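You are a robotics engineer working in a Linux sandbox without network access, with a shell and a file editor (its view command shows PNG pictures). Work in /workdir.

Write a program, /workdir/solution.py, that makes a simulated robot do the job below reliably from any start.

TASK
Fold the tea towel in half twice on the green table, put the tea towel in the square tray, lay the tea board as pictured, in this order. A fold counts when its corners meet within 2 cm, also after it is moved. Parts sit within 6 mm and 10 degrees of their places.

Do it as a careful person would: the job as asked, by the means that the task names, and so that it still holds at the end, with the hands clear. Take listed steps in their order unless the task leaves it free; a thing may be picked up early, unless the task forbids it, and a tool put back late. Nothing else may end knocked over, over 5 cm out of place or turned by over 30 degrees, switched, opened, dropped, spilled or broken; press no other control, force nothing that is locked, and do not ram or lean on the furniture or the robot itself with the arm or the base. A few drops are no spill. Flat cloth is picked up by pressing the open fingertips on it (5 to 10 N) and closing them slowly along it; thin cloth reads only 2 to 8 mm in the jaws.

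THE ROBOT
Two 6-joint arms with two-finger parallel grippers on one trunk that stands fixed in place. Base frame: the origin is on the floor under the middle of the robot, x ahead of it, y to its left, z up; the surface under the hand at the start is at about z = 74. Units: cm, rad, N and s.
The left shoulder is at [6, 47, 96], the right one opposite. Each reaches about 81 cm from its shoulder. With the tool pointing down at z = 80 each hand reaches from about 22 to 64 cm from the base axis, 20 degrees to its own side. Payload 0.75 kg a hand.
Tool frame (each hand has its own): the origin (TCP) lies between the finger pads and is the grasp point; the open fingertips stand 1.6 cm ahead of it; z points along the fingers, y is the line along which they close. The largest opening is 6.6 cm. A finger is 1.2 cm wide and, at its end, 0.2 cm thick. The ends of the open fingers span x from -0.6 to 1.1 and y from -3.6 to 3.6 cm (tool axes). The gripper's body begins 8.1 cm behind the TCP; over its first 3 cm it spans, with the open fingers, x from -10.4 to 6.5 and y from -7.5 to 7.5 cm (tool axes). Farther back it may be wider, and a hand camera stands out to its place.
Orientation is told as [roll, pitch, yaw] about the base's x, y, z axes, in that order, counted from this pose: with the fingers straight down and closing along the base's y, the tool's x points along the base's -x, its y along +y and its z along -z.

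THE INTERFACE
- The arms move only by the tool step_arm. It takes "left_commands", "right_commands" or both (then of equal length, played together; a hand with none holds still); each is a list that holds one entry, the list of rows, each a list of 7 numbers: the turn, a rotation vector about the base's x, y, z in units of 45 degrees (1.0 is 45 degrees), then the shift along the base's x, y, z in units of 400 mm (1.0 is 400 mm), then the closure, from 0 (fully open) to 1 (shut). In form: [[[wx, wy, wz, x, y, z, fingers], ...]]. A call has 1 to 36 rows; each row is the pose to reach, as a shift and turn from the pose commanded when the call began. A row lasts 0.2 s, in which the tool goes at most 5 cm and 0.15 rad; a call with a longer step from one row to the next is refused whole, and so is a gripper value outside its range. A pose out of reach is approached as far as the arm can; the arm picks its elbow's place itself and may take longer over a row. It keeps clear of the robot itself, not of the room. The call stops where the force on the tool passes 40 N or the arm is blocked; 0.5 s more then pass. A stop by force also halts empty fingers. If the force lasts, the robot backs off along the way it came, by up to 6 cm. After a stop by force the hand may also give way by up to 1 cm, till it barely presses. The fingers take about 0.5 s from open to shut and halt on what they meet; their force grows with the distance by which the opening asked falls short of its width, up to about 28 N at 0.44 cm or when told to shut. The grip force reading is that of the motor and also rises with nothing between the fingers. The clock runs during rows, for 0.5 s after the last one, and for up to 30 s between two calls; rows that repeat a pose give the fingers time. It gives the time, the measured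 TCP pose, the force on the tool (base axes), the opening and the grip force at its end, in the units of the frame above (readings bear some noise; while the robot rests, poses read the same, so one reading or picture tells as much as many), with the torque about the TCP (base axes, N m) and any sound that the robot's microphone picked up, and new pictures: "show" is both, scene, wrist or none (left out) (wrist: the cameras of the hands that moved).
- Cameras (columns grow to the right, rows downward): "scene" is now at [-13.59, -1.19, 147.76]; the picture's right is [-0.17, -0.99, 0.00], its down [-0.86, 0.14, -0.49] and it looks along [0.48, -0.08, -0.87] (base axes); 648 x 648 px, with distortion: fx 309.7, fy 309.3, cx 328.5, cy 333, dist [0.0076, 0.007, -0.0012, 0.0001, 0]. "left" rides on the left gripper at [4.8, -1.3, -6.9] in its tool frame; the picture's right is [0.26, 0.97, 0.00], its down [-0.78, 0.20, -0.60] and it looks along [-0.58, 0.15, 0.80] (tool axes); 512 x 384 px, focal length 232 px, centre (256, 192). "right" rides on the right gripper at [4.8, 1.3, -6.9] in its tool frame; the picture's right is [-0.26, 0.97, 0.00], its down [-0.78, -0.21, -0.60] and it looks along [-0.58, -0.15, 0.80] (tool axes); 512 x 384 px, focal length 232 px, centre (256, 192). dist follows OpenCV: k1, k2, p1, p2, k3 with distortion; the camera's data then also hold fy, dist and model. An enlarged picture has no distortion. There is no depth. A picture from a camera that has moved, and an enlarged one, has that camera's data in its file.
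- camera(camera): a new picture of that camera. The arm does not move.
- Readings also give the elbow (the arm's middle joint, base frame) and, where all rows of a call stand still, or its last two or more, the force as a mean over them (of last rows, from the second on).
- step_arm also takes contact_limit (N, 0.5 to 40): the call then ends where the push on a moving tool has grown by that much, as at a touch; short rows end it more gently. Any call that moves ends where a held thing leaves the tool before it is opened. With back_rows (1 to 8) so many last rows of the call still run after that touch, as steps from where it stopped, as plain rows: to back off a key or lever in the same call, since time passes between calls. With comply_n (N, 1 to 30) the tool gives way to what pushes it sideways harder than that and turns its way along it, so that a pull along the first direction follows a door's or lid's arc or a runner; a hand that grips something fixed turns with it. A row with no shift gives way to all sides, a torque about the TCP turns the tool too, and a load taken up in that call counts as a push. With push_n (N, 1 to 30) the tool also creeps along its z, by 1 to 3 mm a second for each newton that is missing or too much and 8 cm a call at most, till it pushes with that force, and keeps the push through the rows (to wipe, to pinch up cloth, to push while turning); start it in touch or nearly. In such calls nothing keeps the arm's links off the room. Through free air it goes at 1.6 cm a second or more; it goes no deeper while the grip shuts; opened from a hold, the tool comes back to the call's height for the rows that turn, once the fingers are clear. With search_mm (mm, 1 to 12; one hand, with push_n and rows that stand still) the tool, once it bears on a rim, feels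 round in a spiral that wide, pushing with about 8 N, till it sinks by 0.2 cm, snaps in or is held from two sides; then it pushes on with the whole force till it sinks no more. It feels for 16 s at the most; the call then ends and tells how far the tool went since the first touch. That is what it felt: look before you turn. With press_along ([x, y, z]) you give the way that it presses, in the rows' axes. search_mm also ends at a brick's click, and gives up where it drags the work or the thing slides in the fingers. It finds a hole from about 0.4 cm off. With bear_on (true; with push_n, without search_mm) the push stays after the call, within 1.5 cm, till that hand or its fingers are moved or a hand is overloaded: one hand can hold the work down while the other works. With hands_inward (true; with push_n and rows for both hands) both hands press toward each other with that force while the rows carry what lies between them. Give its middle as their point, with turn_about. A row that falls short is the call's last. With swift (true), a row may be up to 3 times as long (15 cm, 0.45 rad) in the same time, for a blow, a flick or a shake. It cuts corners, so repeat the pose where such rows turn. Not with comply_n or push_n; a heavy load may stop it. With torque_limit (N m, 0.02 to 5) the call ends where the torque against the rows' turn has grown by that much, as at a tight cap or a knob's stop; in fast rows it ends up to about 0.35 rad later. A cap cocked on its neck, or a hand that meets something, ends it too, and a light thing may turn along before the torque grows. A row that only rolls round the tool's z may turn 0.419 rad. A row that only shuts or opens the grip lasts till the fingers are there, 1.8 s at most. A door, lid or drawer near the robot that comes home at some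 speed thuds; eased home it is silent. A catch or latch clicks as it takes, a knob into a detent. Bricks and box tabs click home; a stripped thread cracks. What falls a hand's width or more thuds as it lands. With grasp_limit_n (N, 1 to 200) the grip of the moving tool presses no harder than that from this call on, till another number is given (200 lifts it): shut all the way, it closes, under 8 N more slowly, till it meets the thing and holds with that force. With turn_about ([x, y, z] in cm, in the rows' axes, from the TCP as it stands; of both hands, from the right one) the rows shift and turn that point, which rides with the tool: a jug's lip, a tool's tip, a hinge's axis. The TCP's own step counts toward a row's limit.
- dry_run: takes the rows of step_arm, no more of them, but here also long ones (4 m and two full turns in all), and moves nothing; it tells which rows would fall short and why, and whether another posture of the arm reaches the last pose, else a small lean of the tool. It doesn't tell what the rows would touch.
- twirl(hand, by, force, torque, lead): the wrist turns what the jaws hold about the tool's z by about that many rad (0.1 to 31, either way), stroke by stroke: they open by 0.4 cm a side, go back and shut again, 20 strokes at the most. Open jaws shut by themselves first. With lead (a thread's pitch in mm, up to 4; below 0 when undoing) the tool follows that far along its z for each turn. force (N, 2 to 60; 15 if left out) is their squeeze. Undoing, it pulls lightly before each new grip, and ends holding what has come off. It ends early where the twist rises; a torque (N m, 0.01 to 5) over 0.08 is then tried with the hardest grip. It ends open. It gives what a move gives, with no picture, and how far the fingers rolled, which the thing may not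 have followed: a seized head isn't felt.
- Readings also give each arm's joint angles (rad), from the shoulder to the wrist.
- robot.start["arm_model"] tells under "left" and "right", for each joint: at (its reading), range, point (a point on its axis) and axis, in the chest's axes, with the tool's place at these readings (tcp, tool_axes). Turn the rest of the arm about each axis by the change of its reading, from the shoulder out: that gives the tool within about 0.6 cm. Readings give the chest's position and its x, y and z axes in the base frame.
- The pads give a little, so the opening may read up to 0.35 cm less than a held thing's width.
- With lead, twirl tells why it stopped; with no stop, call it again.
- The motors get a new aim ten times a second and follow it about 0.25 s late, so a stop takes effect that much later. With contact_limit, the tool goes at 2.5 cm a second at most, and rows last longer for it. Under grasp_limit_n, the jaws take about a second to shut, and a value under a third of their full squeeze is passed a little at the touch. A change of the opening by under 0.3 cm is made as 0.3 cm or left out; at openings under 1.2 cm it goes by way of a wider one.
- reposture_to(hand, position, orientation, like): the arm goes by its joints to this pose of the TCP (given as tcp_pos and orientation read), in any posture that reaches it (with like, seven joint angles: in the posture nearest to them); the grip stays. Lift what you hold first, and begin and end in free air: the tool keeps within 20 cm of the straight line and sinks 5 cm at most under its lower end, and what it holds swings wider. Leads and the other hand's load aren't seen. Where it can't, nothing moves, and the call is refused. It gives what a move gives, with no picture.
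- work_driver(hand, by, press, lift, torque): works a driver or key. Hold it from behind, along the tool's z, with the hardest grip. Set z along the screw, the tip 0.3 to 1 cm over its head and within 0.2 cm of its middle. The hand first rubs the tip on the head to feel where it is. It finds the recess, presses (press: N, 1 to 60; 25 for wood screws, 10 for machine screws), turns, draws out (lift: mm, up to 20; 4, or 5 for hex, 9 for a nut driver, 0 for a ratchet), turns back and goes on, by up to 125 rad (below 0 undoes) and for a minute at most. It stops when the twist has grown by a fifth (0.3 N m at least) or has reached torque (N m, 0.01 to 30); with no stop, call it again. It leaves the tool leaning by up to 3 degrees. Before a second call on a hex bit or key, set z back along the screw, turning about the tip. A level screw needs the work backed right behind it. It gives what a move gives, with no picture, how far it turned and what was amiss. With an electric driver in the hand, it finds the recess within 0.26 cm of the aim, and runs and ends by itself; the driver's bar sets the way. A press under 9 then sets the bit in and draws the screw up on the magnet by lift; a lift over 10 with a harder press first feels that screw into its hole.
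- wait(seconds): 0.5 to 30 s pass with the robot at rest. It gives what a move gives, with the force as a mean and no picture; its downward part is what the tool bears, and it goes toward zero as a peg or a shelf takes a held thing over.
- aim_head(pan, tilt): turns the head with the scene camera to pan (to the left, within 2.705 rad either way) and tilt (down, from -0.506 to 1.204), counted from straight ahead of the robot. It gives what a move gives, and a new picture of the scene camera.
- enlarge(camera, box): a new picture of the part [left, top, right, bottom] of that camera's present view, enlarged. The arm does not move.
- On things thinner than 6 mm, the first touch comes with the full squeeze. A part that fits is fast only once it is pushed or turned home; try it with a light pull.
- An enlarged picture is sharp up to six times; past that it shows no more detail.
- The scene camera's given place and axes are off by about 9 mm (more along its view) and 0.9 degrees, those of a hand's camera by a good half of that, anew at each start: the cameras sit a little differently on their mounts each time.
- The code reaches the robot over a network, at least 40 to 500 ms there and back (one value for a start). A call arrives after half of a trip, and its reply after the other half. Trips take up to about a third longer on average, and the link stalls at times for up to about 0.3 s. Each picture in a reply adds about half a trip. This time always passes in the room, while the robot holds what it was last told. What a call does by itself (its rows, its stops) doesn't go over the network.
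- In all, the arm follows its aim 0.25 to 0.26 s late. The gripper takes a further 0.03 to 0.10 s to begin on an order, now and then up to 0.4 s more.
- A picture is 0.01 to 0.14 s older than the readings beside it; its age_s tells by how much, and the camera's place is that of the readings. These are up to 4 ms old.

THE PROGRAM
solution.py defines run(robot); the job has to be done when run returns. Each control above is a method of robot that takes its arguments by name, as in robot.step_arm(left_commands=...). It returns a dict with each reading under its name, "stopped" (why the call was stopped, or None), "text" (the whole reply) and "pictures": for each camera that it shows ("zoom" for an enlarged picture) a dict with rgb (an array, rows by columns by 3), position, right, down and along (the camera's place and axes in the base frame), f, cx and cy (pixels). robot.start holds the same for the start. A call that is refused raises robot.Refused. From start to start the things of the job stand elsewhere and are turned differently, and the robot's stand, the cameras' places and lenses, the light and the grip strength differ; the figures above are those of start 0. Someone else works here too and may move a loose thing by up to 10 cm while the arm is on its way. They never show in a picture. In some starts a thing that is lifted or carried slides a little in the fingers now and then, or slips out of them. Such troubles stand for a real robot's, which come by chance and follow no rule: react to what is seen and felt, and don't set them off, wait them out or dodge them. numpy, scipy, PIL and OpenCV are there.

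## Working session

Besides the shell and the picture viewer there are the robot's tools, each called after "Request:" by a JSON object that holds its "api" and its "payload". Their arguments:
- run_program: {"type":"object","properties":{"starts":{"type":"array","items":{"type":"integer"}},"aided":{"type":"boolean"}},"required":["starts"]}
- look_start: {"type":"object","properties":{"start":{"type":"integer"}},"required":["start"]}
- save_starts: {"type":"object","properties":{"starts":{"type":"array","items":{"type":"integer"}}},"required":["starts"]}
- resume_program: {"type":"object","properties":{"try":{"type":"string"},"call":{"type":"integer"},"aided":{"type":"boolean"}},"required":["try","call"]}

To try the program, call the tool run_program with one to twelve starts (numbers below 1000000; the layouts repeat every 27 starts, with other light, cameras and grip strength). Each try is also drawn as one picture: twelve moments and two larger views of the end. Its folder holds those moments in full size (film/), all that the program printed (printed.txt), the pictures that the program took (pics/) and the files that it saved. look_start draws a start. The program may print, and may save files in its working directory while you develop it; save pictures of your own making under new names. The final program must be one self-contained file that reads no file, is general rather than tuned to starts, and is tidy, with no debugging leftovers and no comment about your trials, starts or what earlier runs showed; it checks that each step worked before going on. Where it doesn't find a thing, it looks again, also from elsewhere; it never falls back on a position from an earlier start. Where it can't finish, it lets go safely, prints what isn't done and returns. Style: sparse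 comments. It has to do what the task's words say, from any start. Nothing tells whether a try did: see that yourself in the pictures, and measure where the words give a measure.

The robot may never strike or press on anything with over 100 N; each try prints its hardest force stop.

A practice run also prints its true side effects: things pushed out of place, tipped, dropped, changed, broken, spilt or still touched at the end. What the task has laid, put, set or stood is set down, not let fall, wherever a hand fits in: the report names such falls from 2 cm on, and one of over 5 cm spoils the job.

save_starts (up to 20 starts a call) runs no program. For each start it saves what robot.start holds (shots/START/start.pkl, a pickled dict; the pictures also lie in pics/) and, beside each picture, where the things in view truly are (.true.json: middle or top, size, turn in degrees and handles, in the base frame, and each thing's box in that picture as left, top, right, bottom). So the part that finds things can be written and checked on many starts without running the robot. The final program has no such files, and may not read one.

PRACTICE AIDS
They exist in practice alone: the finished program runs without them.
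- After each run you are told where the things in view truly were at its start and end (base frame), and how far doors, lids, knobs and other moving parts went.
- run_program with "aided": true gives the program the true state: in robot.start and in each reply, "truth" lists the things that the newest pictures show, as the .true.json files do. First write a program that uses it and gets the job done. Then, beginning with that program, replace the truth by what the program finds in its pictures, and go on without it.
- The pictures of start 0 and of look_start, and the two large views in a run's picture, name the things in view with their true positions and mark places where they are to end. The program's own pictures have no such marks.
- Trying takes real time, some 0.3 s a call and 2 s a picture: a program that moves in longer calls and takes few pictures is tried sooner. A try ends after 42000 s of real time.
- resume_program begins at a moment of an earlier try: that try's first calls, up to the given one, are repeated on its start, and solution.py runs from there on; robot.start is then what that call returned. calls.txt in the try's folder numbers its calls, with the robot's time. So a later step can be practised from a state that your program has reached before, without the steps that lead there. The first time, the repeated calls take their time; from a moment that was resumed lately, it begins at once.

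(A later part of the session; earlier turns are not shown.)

```bash
cd /workdir && cat src/d_scene.py src/e_porter.py
```

```text
# ---------------------------------------------------------------- what stands where

TRAY_SIZE = np.array([21.5, 21.5])
TRAY_FLOOR, TRAY_RIM, BOARD_RIM = TABLE + 0.5, TABLE + 3.0, TABLE + 2.2
SQUARE = np.array([[1.0, 1.0], [-1.0, 1.0], [-1.0, -1.0], [1.0, -1.0]]) / 2
FOLDING_SIZE = np.array([36.0, 33.0])
MAP = Grid(*WORK_AREA, 0.4)
OWN_BODY = 82.3 * (MAP.xy[..., 0] < 18.3)


def within(place, size, xy):
    return np.all(np.abs((xy[..., :2] - place[:2]) @ rz(place[2])[:2, :2]) <= size / 2, -1)


def enclosing_box(points):
    """Place (x, y, yaw) and size of the least rectangle round some points, with its shorter side first."""
    centre, size, degrees = cv2.minAreaRect(np.float32(points))
    return np.append(centre, np.radians(degrees + 90 * (size[0] > size[1]))), np.sort(size)


def wooden_box(view, size):
    grid = Grid(*WORK_AREA, 0.15)
    wood = grown(shrunk(grid.rectify(view, view.tones["wood"], TABLE + 1.3) > 0.5, 1), 1)
    broad = grown(shrunk(ndimage.binary_fill_holes(grown(wood, 3)), 17), 22)
    for part in (wood & broad, wood):
        labels, _ = ndimage.label(grown(part, 3))
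        for label in np.flatnonzero(np.bincount(labels[part]) * grid.step ** 2 > 100):
            place, sides = enclosing_box(grid.outline(part & (labels == label)))
            if np.all((sides > size - 1.5) & (sides < size + 3.5)):
                return place
    return None


def edge_colours(view, board):
    """The colours of a band along the board's edge."""
    xy = Grid(-BOARD_SIZE / 2 - 0.4, BOARD_SIZE / 2 + 0.4, 0.2).xy
    band = xy[~within(np.zeros(3), BOARD_SIZE - 2.6, xy)]
    return sample(view.levels, view.project(at(on_board(board, band), BOARD_RIM))[None])[0]


def towel_patch(view, grid, others, ground, z):
    """The cells that the towel covers: its checks, and the white between them."""
    cloth, blue, navy, lit = (ground & (grid.rectify(view, view.tones[tone] * ~others, z) > 0.5)
                              for tone in ("cloth", "blue", "navy", "lit"))
    checked = np.min([grid.ring_mean(mask, 0, 4.5) for mask in (navy, blue & ~navy & lit, cloth & ~blue)], 0)
    if checked.max() < 0.07:
        return np.zeros(grid.shape, bool)
    speck = 0.25 / grid.step
    near = grid.distance_to(grown(shrunk(blue, speck), speck)) < 2.2
    labels, _ = ndimage.label(near & shrunk(grown(cloth, speck), speck))
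    totals = np.bincount(labels[checked > checked.max() / 2])
    return ndimage.binary_fill_holes(labels == 1 + np.argmax(totals[1:]))


class Scene:
    """The board, the tray, the tea things, the towel and whatever else is in the way, as last seen."""

    def __init__(self, rig, board, view):
        self.rig, self.board, self.tray = rig, board, None
        self.board_box, self.board_edge = wooden_box(view, BOARD_SIZE), edge_colours(view, board)
        self.loose, self.laid = [], []
        self.study(view)

    def survey(self):
        self.rig.park()
        self.study(self.rig.calibrated("scene", self.rig.raw_panorama()))

    def study(self, view):
        self.view = view
        self.follow_board(view)
        tray = wooden_box(view, TRAY_SIZE)
        self.tray = self.tray if tray is None else tray
        if self.tray is None:
            raise Trouble("the tray is not in sight")
        self.loose = []
        known = self.spot(view, *WORK_AREA)
        self.ground = self.table_top(view)
        self.towel = towel_patch(view, MAP, known, self.ground, TABLE + 0.3)
        for place, size, top in ((self.board, BOARD_SIZE, BOARD_RIM), (self.tray, TRAY_SIZE, TRAY_RIM)):
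            box = on_board(place, SQUARE * (size + 0.6))
            known |= fill_hull(np.zeros(known.shape, np.uint8), view.project(np.r_[at(box, TABLE), at(box, top)])) > 0
        self.map_clutter(view, known)

    def follow_board(self, view):
        """Move the board and what is laid on it to where its edge looks as it did at first."""
        def misfit(board):
            return np.minimum(norm(edge_colours(view, board) - self.board_edge), 0.4).mean()

        board, box = self.board, wooden_box(view, BOARD_SIZE)
        if box is not None and self.board_box is not None:
            turned = wrap(2 * (box[2] - self.board_box[2])) / 2
            moved = np.append(on_board(np.append(box[:2], turned), board[:2] - self.board_box[:2]), board[2] + turned)
            board = min(board, moved, key=misfit)
        for size in 0.3 * 0.6 ** np.arange(6):
            board = min((board + size * np.array(step) for step in product((0, -1, 1), (0, -1, 1), (0, -0.07, 0.07))), key=misfit)
        if norm((board - self.board) * [1, 1, 12]) > 0.07:
            motion = np.append(board[:2], board[2] - self.board[2])
            for thing in self.laid:
                thing.foot, thing.yaw = on_board(motion, thing.foot - at(self.board, 0.0)), thing.yaw + motion[2]
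            self.board, self.board_box = board, box

    def missing(self, kind):
        return kind.count - sum(thing.kind is kind for thing in self.loose + self.laid)

    def pixels_of_things(self, view):
        pixels = np.zeros(view.rgb.shape[:2], bool)
        for thing in self.laid + self.loose:
            pixels |= silhouette(view, thing) > 0
        return pixels

    def spot(self, view, low, high):
        """Add the things that a view shows and that are not known yet; gives the pixels of all known ones."""
        known = self.pixels_of_things(view)
        found = [thing for kind in KINDS if self.missing(kind) for thing in find(view, kind, low, high, TABLE)]
        for thing in found:
            thing.proof -= 0.15 * (thing.kind is LID)
        for thing in sorted(found, key=lambda thing: -thing.proof):
            pixels = silhouette(view, thing) > 0
            if thing.proof > 0.6 and self.missing(thing.kind) and known[pixels].mean() < 0.5:
                rim = thing.kind.to_rim
                raised = at(view.on_plane(view.project(thing.foot + rim), DECK + rim[2]), DECK)
                if within(self.board, BOARD_SIZE, raised):
                    thing.foot = raised
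                self.loose.append(thing)
                known |= pixels
        return grown(known, 3)

    def table_top(self, view):
        green = shrunk(MAP.rectify(view, view.tones["green"] * view.tones["lit"], TABLE) > 0.5, 2)
        labels, _ = ndimage.label(green)
        green &= np.bincount(labels[green], minlength=labels.max() + 1)[labels] > 300
        top = np.argwhere(grown(green, 2) | within(self.board, BOARD_SIZE, MAP.xy))[:, ::-1]
        return fill_hull(np.zeros(MAP.shape, np.uint8), top) > 0

    def front_edge(self, y):
        column = MAP.index([0, y])[1]
        return MAP.xy[np.argmax(self.ground[:, column]), column, 0]

    def map_clutter(self, view, known):
        """The heights of unknown things, as far as their silhouettes allow."""
        strange = np.float32(grown(shrunk((view.tones["green"] == 0) & ~known, 2), 2))
        column = shrunk(self.ground, 3) & (MAP.rectify(view, view.tones["seen"], TABLE) > 0.5)
        rise = np.zeros(MAP.shape)
        for height in np.arange(0.3, 16):
            column &= MAP.rectify(view, 1 - strange, TABLE + height) < 0.5
            rise += column
        self.clutter = TABLE + np.where(grown(self.towel, 2), 0, np.where(rise > 15, 30, np.minimum(rise, 8)))

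    def floor(self, xy):
        if within(self.board, BOARD_SIZE, xy):
            return DECK
        return TRAY_FLOOR if within(self.tray, TRAY_SIZE, xy) else TABLE

    def heights(self, without=(), towel=4.0):
        heights = TABLE + self.towel * np.minimum(0.5 + MAP.distance_to(~self.towel), towel)
        heights = np.max([heights, self.clutter, OWN_BODY], 0)
        for place, size, rim, floor in ((self.board, BOARD_SIZE, BOARD_RIM, DECK),
                                        (self.tray, TRAY_SIZE, TRAY_RIM, TRAY_FLOOR)):
            level = np.where(within(place, size - 1.8, MAP.xy), floor, rim)
            heights = np.maximum(heights, level * within(place, size, MAP.xy))
        for thing in self.loose + self.laid:
            if thing not in without:
                heights = np.maximum(heights, np.maximum(body_heights(thing), limb_heights(thing)))
        return heights

    def folding_place(self):
        """The middle of the patch of table that suits both hands best and needs the least clearing."""
        window = tuple(int(side / MAP.step) | 1 for side in FOLDING_SIZE[::-1])
        blocked = (self.heights(self.loose, towel=0) > TABLE) | ~self.ground
        cost = 300 * (1 - cv2.blur(np.float32(~blocked), window, borderType=cv2.BORDER_CONSTANT))
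        cost += 0.2 * np.abs(MAP.xy[..., 0] - 44) + 0.1 * np.abs(MAP.xy[..., 1])
        for thing in self.loose:
            cost += 0.5 * within(at(thing.foot, 0.0), FOLDING_SIZE + 2 * thing.kind.span, MAP.xy)
        return MAP.peak(-cv2.GaussianBlur(cost, (0, 0), 1.5))


def body_heights(thing):
    radii, heights = np.array(thing.kind.outline[::-1]).T
    widest = np.argmax(radii) + 1
    distance = norm(MAP.xy - thing.foot[:2])
    return (thing.foot[2] + np.interp(distance, radii[:widest], heights[:widest])) * (distance < radii.max())


def limb_heights(thing):
    limbs = thing.kind is POT and within(np.append(thing.foot[:2], thing.yaw), np.array([13.0, 1.2]), MAP.xy)
    return (thing.foot[2] + 5.3) * limbs * np.ones(MAP.shape)


# ---------------------------------------------------------------- planning grasps and ways

LEANS = np.radians([0, 10, 20, 30, 38, 45, 50, 55, 60])
YAWS = np.radians(np.arange(0, 360, 10))


@cache
def gripper_points(opening):
    """Points on the gripper's hull in tool axes, each with how far it lies behind the fingertips."""
    points = [[x, side * (opening / 2 + y), TIP - back] for back in (0, 0.7, 1.4, 2.2, 3.5, 5, 6.5, 8) for side in (1, -1)
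              for x in (-0.6 - 0.1 * back, 0, 0.6 + 0.22 * back) for y in (0, 0.3 + 0.33 * back)]
    points += [[x, y, -6.4] for x in (3.0, 6.5) for y in (-2.5, 0, 2.5)]
    points += [[x, y, z] for x in (-3.5, 0, 3.5) for y in (-7.5, -5.2, 5.2, 7.5) for z in (-8.1, -12)]
    points += [[x, y, z] for z, back in ((-8.1, -10.4), (-10.7, -10.4), (-13.3, -12.3), (-16, -12.3))
               for x in np.linspace(back, 6.5, 8) for y in (-3.3, 0, 3.3)]
    points += [[x, y, z] for x in (-5, 0, 5) for y in (-4, 0, 4) for z in (-19, -22.5)]
    return np.array(points), np.minimum(TIP - np.array(points)[:, 2], 9)


class Room:
    """Tells how far the gripper stays from a map of heights."""

    def __init__(self, heights):
        self.levels = TABLE + np.r_[np.arange(0, 10, 0.25), 20]
        self.gaps = np.stack([MAP.distance_to(heights > level + 0.01) for level in self.levels]) - MAP.step / 2

    def spare(self, position, axes, opening):
        points, back = gripper_points(opening)
        points = position + points @ axes.T
        level = np.searchsorted(self.levels, points[:, 2] + 0.05 - 0.1 * back) - 1
        gaps = self.gaps[(np.maximum(level, 0), *MAP.index(points))]
        return np.where((level < 0) & (back > 2), -1, gaps - 0.08 * back).min()


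def grasp_pose(thing, lean, yaw):
    hold, axes = thing.kind.hold(lean), tool(yaw, lean, yaw)
    point = at([0, 0], hold.height + (0.1 if thing.kind is POT else 0.3) * np.sin(lean))
    if hold is POT_WALL:
        side = 1 if np.sin(yaw - thing.yaw) > 0 else -1
        axes = turn(0.36 * side * at(heading(yaw), 0.0)) @ axes
        point = at(2.1 * side * left_of(heading(yaw)) - 0.5 * np.sin(lean) * heading(yaw), hold.height)
    return thing.foot + point + (hold.depth - TIP) * axes[:, 2], axes


def grasp_costs(hand, thing, room):
    """What each grasp costs, by lean and by yaw from the thing's own; infinite if blocked or out of reach."""
    costs = np.full((len(LEANS), len(YAWS)), np.inf)
    distance = norm((thing.foot - SHOULDER[hand])[:2])
    off = np.abs(wrap(thing.yaw + YAWS - bearing(hand, thing.foot)))
    for row, lean in enumerate(LEANS):
        near_enough = np.hypot(distance - 22 * np.sin(lean) * np.cos(off), 20 * np.sin(lean) * np.sin(off)) < 60
        for column in np.flatnonzero(near_enough & (off < (1.5 if row and distance > 40 else 2.7))):
            position, axes = grasp_pose(thing, lean, thing.yaw + YAWS[column])
            spare = room.spare(position, axes, thing.kind.hold(lean).jaws())
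            effort = strain(hand, position, axes) if spare > 0.1 else 1
            if effort < 1:
                costs[row, column] = 1.5 * effort ** 2 + 3 * max(0, 1 - spare) + 0.15 * off[column]
    return costs + LEANS[:, None] * (1.5 if thing.kind in (CUP, INFUSER, LID) else 2.5)


@dataclass
class Plan:
    cost: float
    hand: str
    lean: float
    taking: float   # the hand's yaw from the thing's own, where it is taken and where it is set down
    setting: float


def best_plan(kind, taking, setting):
    """Join the grasp costs of both hands at two places. The pot keeps its yaw in the hand."""
    plans = []
    for hand in HANDS:
        if kind is POT:
            total = taking[hand] + setting[hand]
            row, first = np.unravel_index(np.argmin(total), total.shape)
            last = first
        else:
            total = taking[hand].min(1) + setting[hand].min(1)
            row = np.argmin(total)
            first, last = np.argmin(taking[hand][row]), np.argmin(setting[hand][row])
        plans.append(Plan(total.min(), hand, LEANS[row], YAWS[first], YAWS[last]))
    return min(plans, key=lambda plan: plan.cost)


def shortest_way(cost, start, end):
    """The cheapest way over the map, smoothed, in steps of about 1 cm."""
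    cost = cost[::2, ::2]
    node = np.arange(cost.size).reshape(cost.shape)
    pairs = [(node[:-1], node[1:]), (node[:, :-1], node[:, 1:]), (node[:-1, :-1], node[1:, 1:]),
             (node[:-1, 1:], node[1:, :-1])]
    a, b = (np.concatenate([pair[k].ravel() for pair in pairs]) for k in (0, 1))
    xy = MAP.xy[::2, ::2].reshape(-1, 2)
    graph = coo_matrix((norm(xy[a] - xy[b]) * (cost.flat[a] + cost.flat[b]), (a, b)), shape=(cost.size,) * 2)
    first, last = (np.argmin(norm(xy - point[:2])) for point in (start, end))
    onward = dijkstra(graph, directed=False, indices=last, return_predecessors=True)[1]
    nodes = [first]
    while nodes[-1] != last:
        nodes.append(onward[nodes[-1]])
    way = np.vstack([start[:2], xy[nodes][1:-1], end[:2]])
    straight = np.linspace(way[0], way[-1], len(way))
    way[1:-1] = (straight + ndimage.gaussian_filter1d(way - straight, 1.5, axis=0))[1:-1]
    return way


def carry_route(scene, thing, place, plan):
    """Waypoints that keep a held thing low, round what stands in the way where that is possible."""
    hand, kind = plan.hand, thing.kind
    heights = scene.heights([thing], towel=6.5).astype(np.float32)
    tall = heights > TABLE + 20
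    heights[tall] = TABLE
    radius = norm(MAP.xy - SHOULDER[hand][:2])
    ends = [norm((end.foot - SHOULDER[hand])[:2]) for end in (thing, place)]
    awkward = np.maximum(radius - max(*ends, 55), 0) + np.maximum(min(*ends, 27 + 20 * np.sin(plan.lean)) - radius, 0)
    rise = cv2.dilate(heights, disc((kind.span + 2.4) / MAP.step)) - TABLE
    awkward += 3 * np.maximum(13 - MAP.distance_to(tall), 0) + 2 * ~shrunk(scene.ground, 6)
    way = shortest_way(1 + 0.3 * rise ** 2 + 5 * awkward, thing.foot, place.foot)
    offs = [wrap(end.yaw + yaw - bearing(hand, end.foot)) for end, yaw in ((thing, plan.taking), (place, plan.setting))]
    count = int(max(len(way) / 3.2, abs(offs[1] - offs[0]) / 0.1)) + 2
    way = np.stack([np.interp(np.linspace(0, len(way) - 1, count), np.arange(len(way)), v) for v in way.T], 1)
    padded = cv2.dilate(heights, disc(1.2 / MAP.step))
    body = np.vstack([at(radius * CIRCLE[::4], 0.0) for radius in np.arange(0.1, kind.radius + 0.2, 0.7)])
    poses, needs = [], []
    for xy, off in zip(way, np.linspace(*offs, count)):
        yaw = bearing(hand, xy) + off
        position, axes = grasp_pose(Thing(kind, at(xy, 0.0), yaw - plan.taking), plan.lean, yaw)
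        points = [at(xy, 0.0) + body, position + gripper_points(kind.hold(plan.lean).width)[0] @ axes.T]
        for limb in POT_LIMBS if kind is POT else ():
            points.append(at(xy + limb[:, :1] * heading(yaw - plan.taking), limb[:, 1] - 0.8))
        points = np.vstack(points)
        poses.append((position, axes))
        needs.append(np.max(padded[MAP.index(points)] - points[:, 2]) + 1.7)
    needs = ndimage.maximum_filter1d(needs, 3)
    needs = np.max([need - 2.5 * np.abs(np.arange(count) - k) for k, need in enumerate(needs)], 0)
    return [(position + need * UP, axes, None) for (position, axes), need in zip(poses, needs)]
```

```bash
cd /workdir && cat src/f_hands.py
```

```text
# ---------------------------------------------------------------- moving the tea things

CRUISE = TABLE + 13.5
LOOK_BACK = 6.5


def other(hand):
    return HANDS[1 - HANDS.index(hand)]


def sits(thing, place):
    return (norm(thing.foot - place.foot) < thing.kind.play and thing.tilt < 0.06
            and abs(wrap(thing.yaw - place.yaw)) < 0.125)


class Porter:
    """Picks up the tea things and sets them down."""

    def __init__(self, rig, scene):
        self.rig, self.scene = rig, scene
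        self.lost = {kind: np.zeros((len(LEANS), 1)) for kind in KINDS}

    def options(self, thing, place, room=None):
        """Grasp costs for a thing as if it stood at a place."""
        under = [laid for laid in self.scene.laid if norm((laid.foot - place.foot)[:2]) < 1.5]
        room = room or Room(self.scene.heights([thing, *under]))
        return {hand: grasp_costs(hand, place, room) + self.lost[thing.kind] for hand in HANDS}

    def free_spots(self, thing, cost, count):
        """The best places for a thing on the bare table, by a map of costs."""
        span = thing.kind.span
        gap = MAP.distance_to(self.scene.heights([thing]) > TABLE) - span
        cost = cost + 4 * np.maximum(2.6 - gap, 0) ** 2
        cost[(gap < 1.4) | (MAP.distance_to(~self.scene.ground) < thing.kind.radius + 2.8)] = np.inf
        for _ in range(count):
            if cost.min() == np.inf:
                return
            xy = MAP.peak(-cost)
            yield Thing(thing.kind, at(xy, TABLE), thing.yaw)
            cost[norm(MAP.xy - xy) < 3.5] = np.inf

    def stepping_stones(self, thing, taking, setting):
        """Stops on the table on the way to a place, each with the cost of the whole way and the plan to get there."""
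        room = Room(self.scene.heights([thing]))
        takers = [hand for hand in HANDS if np.isfinite(taking[hand]).any()]
        if not takers:
            return
        far = [np.min([norm(MAP.xy - SHOULDER[hand][:2]) for hand in hands], 0) for hands in (takers, ["right"])]
        cost = sum(np.abs(np.clip(reach, 40, 54) - reach) for reach in far) + 0.05 * norm(MAP.xy - thing.foot[:2])
        for spot in self.free_spots(thing, cost, 10):
            there = self.options(thing, spot, room)
            for steps in range(0, len(YAWS), 2) if thing.kind is POT else [0]:
                turned = {hand: np.roll(costs, -steps, 1) for hand, costs in there.items()}
                first, second = best_plan(thing.kind, taking, turned), best_plan(thing.kind, turned, setting)
                stop = Thing(thing.kind, spot.foot, spot.yaw + YAWS[steps])
                yield first.cost + second.cost + 0.03 * norm(spot.foot - thing.foot) + 1.0, stop, first

    def workable(self, thing, place, plan):
        return plan.cost < np.inf and all(strain(plan.hand, position, axes) < 1.1
                                          for position, axes, _ in carry_route(self.scene, thing, place, plan))

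    def next_leg(self, thing, place):
        """Where a thing goes next on its way to a place, and by which plan; None if there is no way."""
        taking = self.options(thing, thing)
        setting = {hand: costs + 3.5 * (LEANS[:, None] > 0.45) for hand, costs in self.options(thing, place).items()}
        direct = best_plan(thing.kind, taking, setting)
        if direct.cost < 3.5 and self.workable(thing, place, direct):
            return place, direct
        legs = [(direct.cost, place, direct), *self.stepping_stones(thing, taking, setting)]
        for cost, stop, plan in sorted(legs, key=lambda leg: leg[0])[:60]:
            if cost < np.inf and self.workable(thing, stop, plan):
                return stop, plan
        return None

    def fly(self, hand, position, axes, opening):
        """Bring an empty hand to a pose from above, with the other hand out of the way."""
        rig = self.rig
        if norm(rig.position(other(hand)) - PARK[other(hand)]) > 5:
            rig.park([other(hand)])
        here, top = rig.position(hand), max(CRUISE, position[2] + 1.5)
        way = [(at(here, top), None, None)] if here[2] < top - 1 else []
        rig.move({hand: way + [(at(position, top), axes, opening), (position, None, None)]})

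    def observe(self, hand, thing):
        """A thing as the hand's camera sees it near where it should be, or None."""
        kind = thing.kind
        view = self.rig.look(hand, thing.foot + kind.to_rim, kind.radius + 2.0)
        if kind is LID and sample(view.tones["clay"], view.project(thing.foot + at(1.9 * CIRCLE, 0.8))[None]).mean() < 0.55:
            return None
        foot, proof = fit_rims(view, kind, thing.foot, 1.2)
        centre, slope, better = fit_pose(view, kind, thing.foot, 1.2)
        if better > max(proof + 0.09, 0.7):
            return replace(thing, foot=centre - kind.to_rim, proof=better, tilt=norm(slope))
        return replace(thing, foot=foot, proof=proof, tilt=0.0) if proof > 0.55 else None

    def approach(self, hand, position, axes, back, entry, tolerance):
        """Come to a pose against the direction back, lined up before the last stretch, the entry."""
        rig = self.rig
        for attempt in range(3):
            for gap in (1.3, 0.7, 0.3):
                if rig.go(hand, position + (entry + gap) * back, axes, rows=2, speed=2.0):
                    return False
                error = rig.position(hand) - position - (entry + gap) * back
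                lined_up = norm(np.cross(error, back)) < tolerance * (1 + attempt / 2 + (gap < 0.5) / 2)
                if lined_up and gap < 1 and abs(error @ back) < 0.25:
                    break
            if lined_up:
                break
            rig.go(hand, position + (entry + 2.2) * back, axes)
        else:
            return False
        for gap in (entry / 2, 0.0) if entry > 2 else (0.0,):
            if rig.go(hand, position + gap * back, axes, rows=2, speed=0.7):
                return False
        if (rig.position(hand) - position) @ back > 0.15:
            rig.go(hand, position, axes)
        return abs((rig.position(hand) - position) @ back) < 0.45

    def let_go(self, hand, hold):
        position, axes = self.rig.pose(hand)
        self.rig.move({hand: [(None, None, hold.jaws(0.6))] * 2 + [
            (position - 2 * axes[:, 2], None, None), (position - LOOK_BACK * axes[:, 2], None, hold.jaws())]}, rows=2)

    def bears(self, hand, hold):
        """Whether the fingers still meet something."""
        return self.rig.opening(hand) < hold.width + 1.35 if hold is POT_MOUTH else self.rig.opening(hand) > 0.12

    def take(self, thing, plan):
        rig, hand, kind, hold = self.rig, plan.hand, thing.kind, thing.kind.hold(plan.lean)
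        yaw = thing.yaw + plan.taking
        position, axes = grasp_pose(thing, plan.lean, yaw)
        self.fly(hand, position - LOOK_BACK * axes[:, 2], axes, hold.jaws())
        seen = self.observe(hand, thing)
        if seen is None:
            return False
        thing.foot = seen.foot
        position, axes = grasp_pose(thing, plan.lean, yaw)
        entry = kind.height - hold.height + hold.depth + kind.radius * np.sin(plan.lean) / 2
        if self.approach(hand, position, axes, -axes[:, 2], entry, 0.2):
            rig.move({hand: [(None, None, hold.width + 1.5 if hold is POT_MOUTH else 0.0)] * 2},
                     grasp_limit_n=200 if kind is POT else 20)
            if self.bears(hand, hold) and -0.75 < rig.opening(hand) - hold.width < (0.9 if kind is POT else 0.45):
                return True
        self.lost[kind][LEANS == plan.lean] += 0.7
        self.let_go(hand, hold)
        return False

    def in_hand(self, hand, kind, foot):
        """Where a held thing's foot really is, given where it should be, and the turn that would level it."""
        view = self.rig.look(hand, foot + kind.to_rim, kind.rims[0][0] + 1.2)
        centre, slope, proof = fit_pose(view, kind, foot, 0.7)
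        level = turn(at(left_of(slope), 0.0) * (norm(slope) > (0.05 if proof > 0.75 else 0.09)))
        return (centre - level.T @ kind.to_rim, level) if proof > 0.38 else (foot, np.eye(3))

    def travel(self, hand, hold, route):
        """Follow a route with a thing in the hand, on from where a stop comes; tells whether the thing got through."""
        for _ in range(3):
            stopped = self.rig.move({hand: route[:1] + route}, speed=3.4)
            if not stopped or not self.bears(hand, hold):
                break
            route = route[np.argmin([norm(position - self.rig.position(hand)) for position, _, _ in route]):]
        return not stopped and self.bears(hand, hold)

    def set_down(self, hand, place, hold, axes, offset):
        """See how a held thing sits in the fingers and lower it into its place."""
        rig, kind = self.rig, place.kind
        seated = place.foot[2] > TABLE
        entry, drop = kind.sink * seated, 0.6 * (kind is INFUSER and seated)
        for attempt in range(3):
            if attempt:
                rig.go(hand, place.foot + (entry + 2.2) * UP - axes @ offset, axes)
            position, held = rig.pose(hand)
            foot, level = self.in_hand(hand, kind, position + held @ offset)
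            offset, axes = held.T @ (foot - position), level @ held if np.trace(level) < 3 else axes
            if self.approach(hand, place.foot + drop * UP - axes @ offset, axes, UP, entry - drop, 0.12 if seated else 0.6):
                return True
            if not self.bears(hand, hold):
                break
        return False

    def carry(self, thing, place, plan):
        """Take a thing to a place; tells whether it was let go there."""
        rig, hand, kind, hold = self.rig, plan.hand, thing.kind, thing.kind.hold(plan.lean)
        if not self.take(thing, plan):
            return False
        position, axes = rig.pose(hand)
        offset = axes.T @ (thing.foot - position)
        goal, axes = grasp_pose(place, plan.lean, place.yaw + plan.setting)
        offset[1] = axes[:, 1] @ (place.foot - goal)
        route = carry_route(self.scene, thing, place, plan)
        hover = goal + (kind.sink * (place.foot[2] > TABLE) + 2.2) * UP
        route += [(at(hover, max(hover[2] + 0.8, route[-1][0][2])), None, None), (hover, None, None)]
        arrived = self.travel(hand, hold, route)
        if not (arrived and self.set_down(hand, place, hold, axes, offset)):
            self.lost[kind][LEANS == plan.lean] += 0.7
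            if self.bears(hand, hold):
                foot = rig.position(hand) + rig.axes(hand) @ offset
                floor = place.foot[2] if arrived else self.scene.floor(foot)
                rig.go(hand, rig.position(hand) - (foot[2] - floor) * UP, speed=0.5, contact_limit=12)
        self.let_go(hand, hold)
        if arrived:
            thing.foot, thing.yaw = place.foot, place.yaw
        return arrived

    def heading_of(self, pot):
        self.rig.park()
        view = self.rig.look("scene", pot.foot + 3 * UP, 11)
        return pot_yaw(view, fit_rims(view, POT, pot.foot, 0.8)[0])

    def bring(self, thing, place):
        """Carry a thing to a place, by stops on the table if need be."""
        for _ in range(4):
            leg = self.next_leg(thing, place)
            if leg is None or not self.carry(thing, *leg) or leg[0] is place:
                return
            if thing.kind is POT:
                thing.yaw = self.heading_of(thing)

    def ease(self, thing):
        return min(costs.min() for costs in self.options(thing, thing).values())

    def set_aside(self, thing, keep_out):
        """Move a thing to a free spot of the table outside an area."""
        taking, room = self.options(thing, thing), Room(self.scene.heights([thing]))
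        takers = [hand for hand in HANDS if np.isfinite(taking[hand]).any()]
        if not takers:
            return False
        reach = np.min([norm(MAP.xy - SHOULDER[hand][:2]) for hand in takers], 0)
        margin = MAP.distance_to(keep_out) - thing.kind.span
        cost = np.abs(np.clip(reach, 28, 56) - reach) + 0.05 * norm(MAP.xy - thing.foot[:2]) + np.maximum(4 - margin, 0)
        legs = []
        for rank, spot in enumerate(self.free_spots(thing, np.where(margin > 0.5, cost, np.inf), 10)):
            plan = best_plan(thing.kind, taking, self.options(thing, spot, room))
            legs.append((plan.cost + 0.3 * rank, spot, plan))
        for _, spot, plan in sorted(legs, key=lambda leg: leg[0]):
            if self.workable(thing, spot, plan):
                return self.carry(thing, spot, plan)
        return False

    def make_way(self, thing):
        """Move the nearest neighbour that can be taken away from a thing that cannot."""
        for neighbour in sorted(self.scene.loose, key=lambda near: norm(near.foot - thing.foot))[1:4]:
            if norm(neighbour.foot - thing.foot) < 13 and self.ease(neighbour) < np.inf:
                return self.set_aside(neighbour, norm(MAP.xy - thing.foot[:2]) < 13)
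        return False

    def standing_in(self, area):
        gap = MAP.distance_to(area)
        return [thing for thing in self.scene.loose if gap[MAP.index(thing.foot)] < thing.kind.span - 0.3]

    def clear(self, area):
        """Take the tea things off an area of the table."""
        for _ in range(16):
            inside = self.standing_in(area)
            if not inside:
                return
            thing = min(inside, key=self.ease)
            if self.ease(thing) < np.inf:
                self.set_aside(thing, area)
            elif not self.make_way(thing):
                return
            self.scene.survey()

    def search(self):
        """Look over the table with the hands' cameras for things that the head does not see."""
        for hand, side in (("right", -1), ("left", 1)):
            for x, y in ((30, 22), (30, 52), (48, 50), (48, 20), (36, 0)):
                if not any(self.scene.missing(kind) for kind in KINDS):
                    return
                position = np.array([x, side * y, TABLE + 27])
                self.fly(hand, position, facing(position, at([x + 18, side * y], TABLE), 0.65, 0.0), JAW)
                view = self.rig.calibrated(hand, self.rig.raw_look(hand, position - 27 * UP, 60))
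                self.scene.spot(view, [x - 5, side * y - 22], [x + 38, side * y + 22])

    def inspect(self, place):
        """What stands at a place on the board, as seen aslant from close by; None if nothing does."""
        top = place.foot + place.kind.height * UP
        toward = bearing("right", top)
        axes = tool(toward, max(0.25, lean_to_reach("right", top + 6 * UP)), toward)
        self.fly("right", top - max(DECK + 11.5 - top[2], 6.5) * axes[:, 2], axes, JAW)
        return self.observe("right", place)

    def vacancy(self):
        """The next place to fill, in the leaflet's order, and the thing under it; None if the board is laid."""
        board = self.scene.board
        laid = {kind: [thing for thing in self.scene.laid if thing.kind is kind] for kind in KINDS}
        rings = sorted(at(on_board(board, STAND_RINGS), DECK), key=lambda ring: -norm(ring - SHOULDER["right"]))
        places = [(Thing(STAND, ring), None) for ring in rings]
        places += [(Thing(CUP, stand.foot + 0.8 * UP), stand) for stand in laid[STAND]]
        places += [(Thing(POT, at(on_board(board, POT_RING), DECK), board[2]), None)]
        places += [(Thing(INFUSER, pot.foot + 2.2 * UP), pot) for pot in laid[POT]]
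        places += [(Thing(LID, infuser.foot + 2.85 * UP), infuser) for infuser in laid[INFUSER]]
        return next(((place, base) for place, base in places
                     if all(norm(thing.foot - place.foot) > 1.5 for thing in laid[place.kind])), None)

    def recheck(self, thing):
        """Look at a laid thing from close by; it counts as laid no longer if it has left its place."""
        seen = self.inspect(thing)
        if seen is None or seen.tilt > 0.06 or norm(seen.foot - thing.foot) > 0.6:
            self.scene.laid.remove(thing)
        else:
            thing.foot = at(seen.foot, thing.foot[2])

    def review(self):
        """Look over the table, and from close by at what does not show where it was laid."""
        scene = self.scene
        scene.survey()
        for thing in list(scene.laid):
            if all(norm(above.foot[:2] - thing.foot[:2]) > 1.5 or above.foot[2] <= thing.foot[2] for above in scene.laid):
                foot, proof = fit_rims(scene.view, thing.kind, thing.foot, 0.8)
                if proof < 0.45 or norm(foot - thing.foot) > 0.6:
                    self.recheck(thing)
                    scene.survey()

    def judge(self, place, base):
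        """Count what stands at a place as laid, or take it back to the table; tells whether anything stood there."""
        scene, thing = self.scene, self.inspect(place)
        if thing is None:
            return False
        if thing.kind is POT:
            thing.yaw = self.heading_of(thing)
        scene.loose = [near for near in scene.loose if norm((near.foot - thing.foot)[:2]) > 3]
        (scene.laid if sits(thing, place) else scene.loose).append(thing)
        if thing in scene.loose and self.set_aside(thing, within(scene.board, BOARD_SIZE, MAP.xy)) and base is not None:
            self.recheck(base)
        return True

    def fill(self, place):
        """Bring the handiest thing of its kind to a place, or make way for it."""
        scene = self.scene
        if not any(thing.kind is place.kind for thing in scene.loose):
            self.search()
        choice = [(self.ease(thing) + 0.03 * norm(thing.foot - place.foot) - 5 * (thing.foot[2] > TABLE), thing)
                  for thing in scene.loose if thing.kind is place.kind]
        cost, thing = min(choice, key=lambda entry: entry[0], default=(np.inf, None))
        if cost < np.inf:
            self.bring(thing, place)
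        elif thing is not None:
            self.make_way(thing)

    def lay_board(self):
        """Fill place after place; what does not sit well goes back to the table and is laid anew."""
        for _ in range(26):
            self.review()
            if not self.vacancy():
                return
            place, base = self.vacancy()
            seen = sum(thing.kind is place.kind and thing.foot[2] == TABLE for thing in self.scene.loose)
            unseen = place.kind.count - seen - sum(thing.kind is place.kind for thing in self.scene.laid)
            if not (unseen and self.judge(place, base)):
                self.fill(place)
                self.judge(place, base)
        raise Trouble(f"a {self.vacancy()[0].kind.name} could not be put in its place")
```

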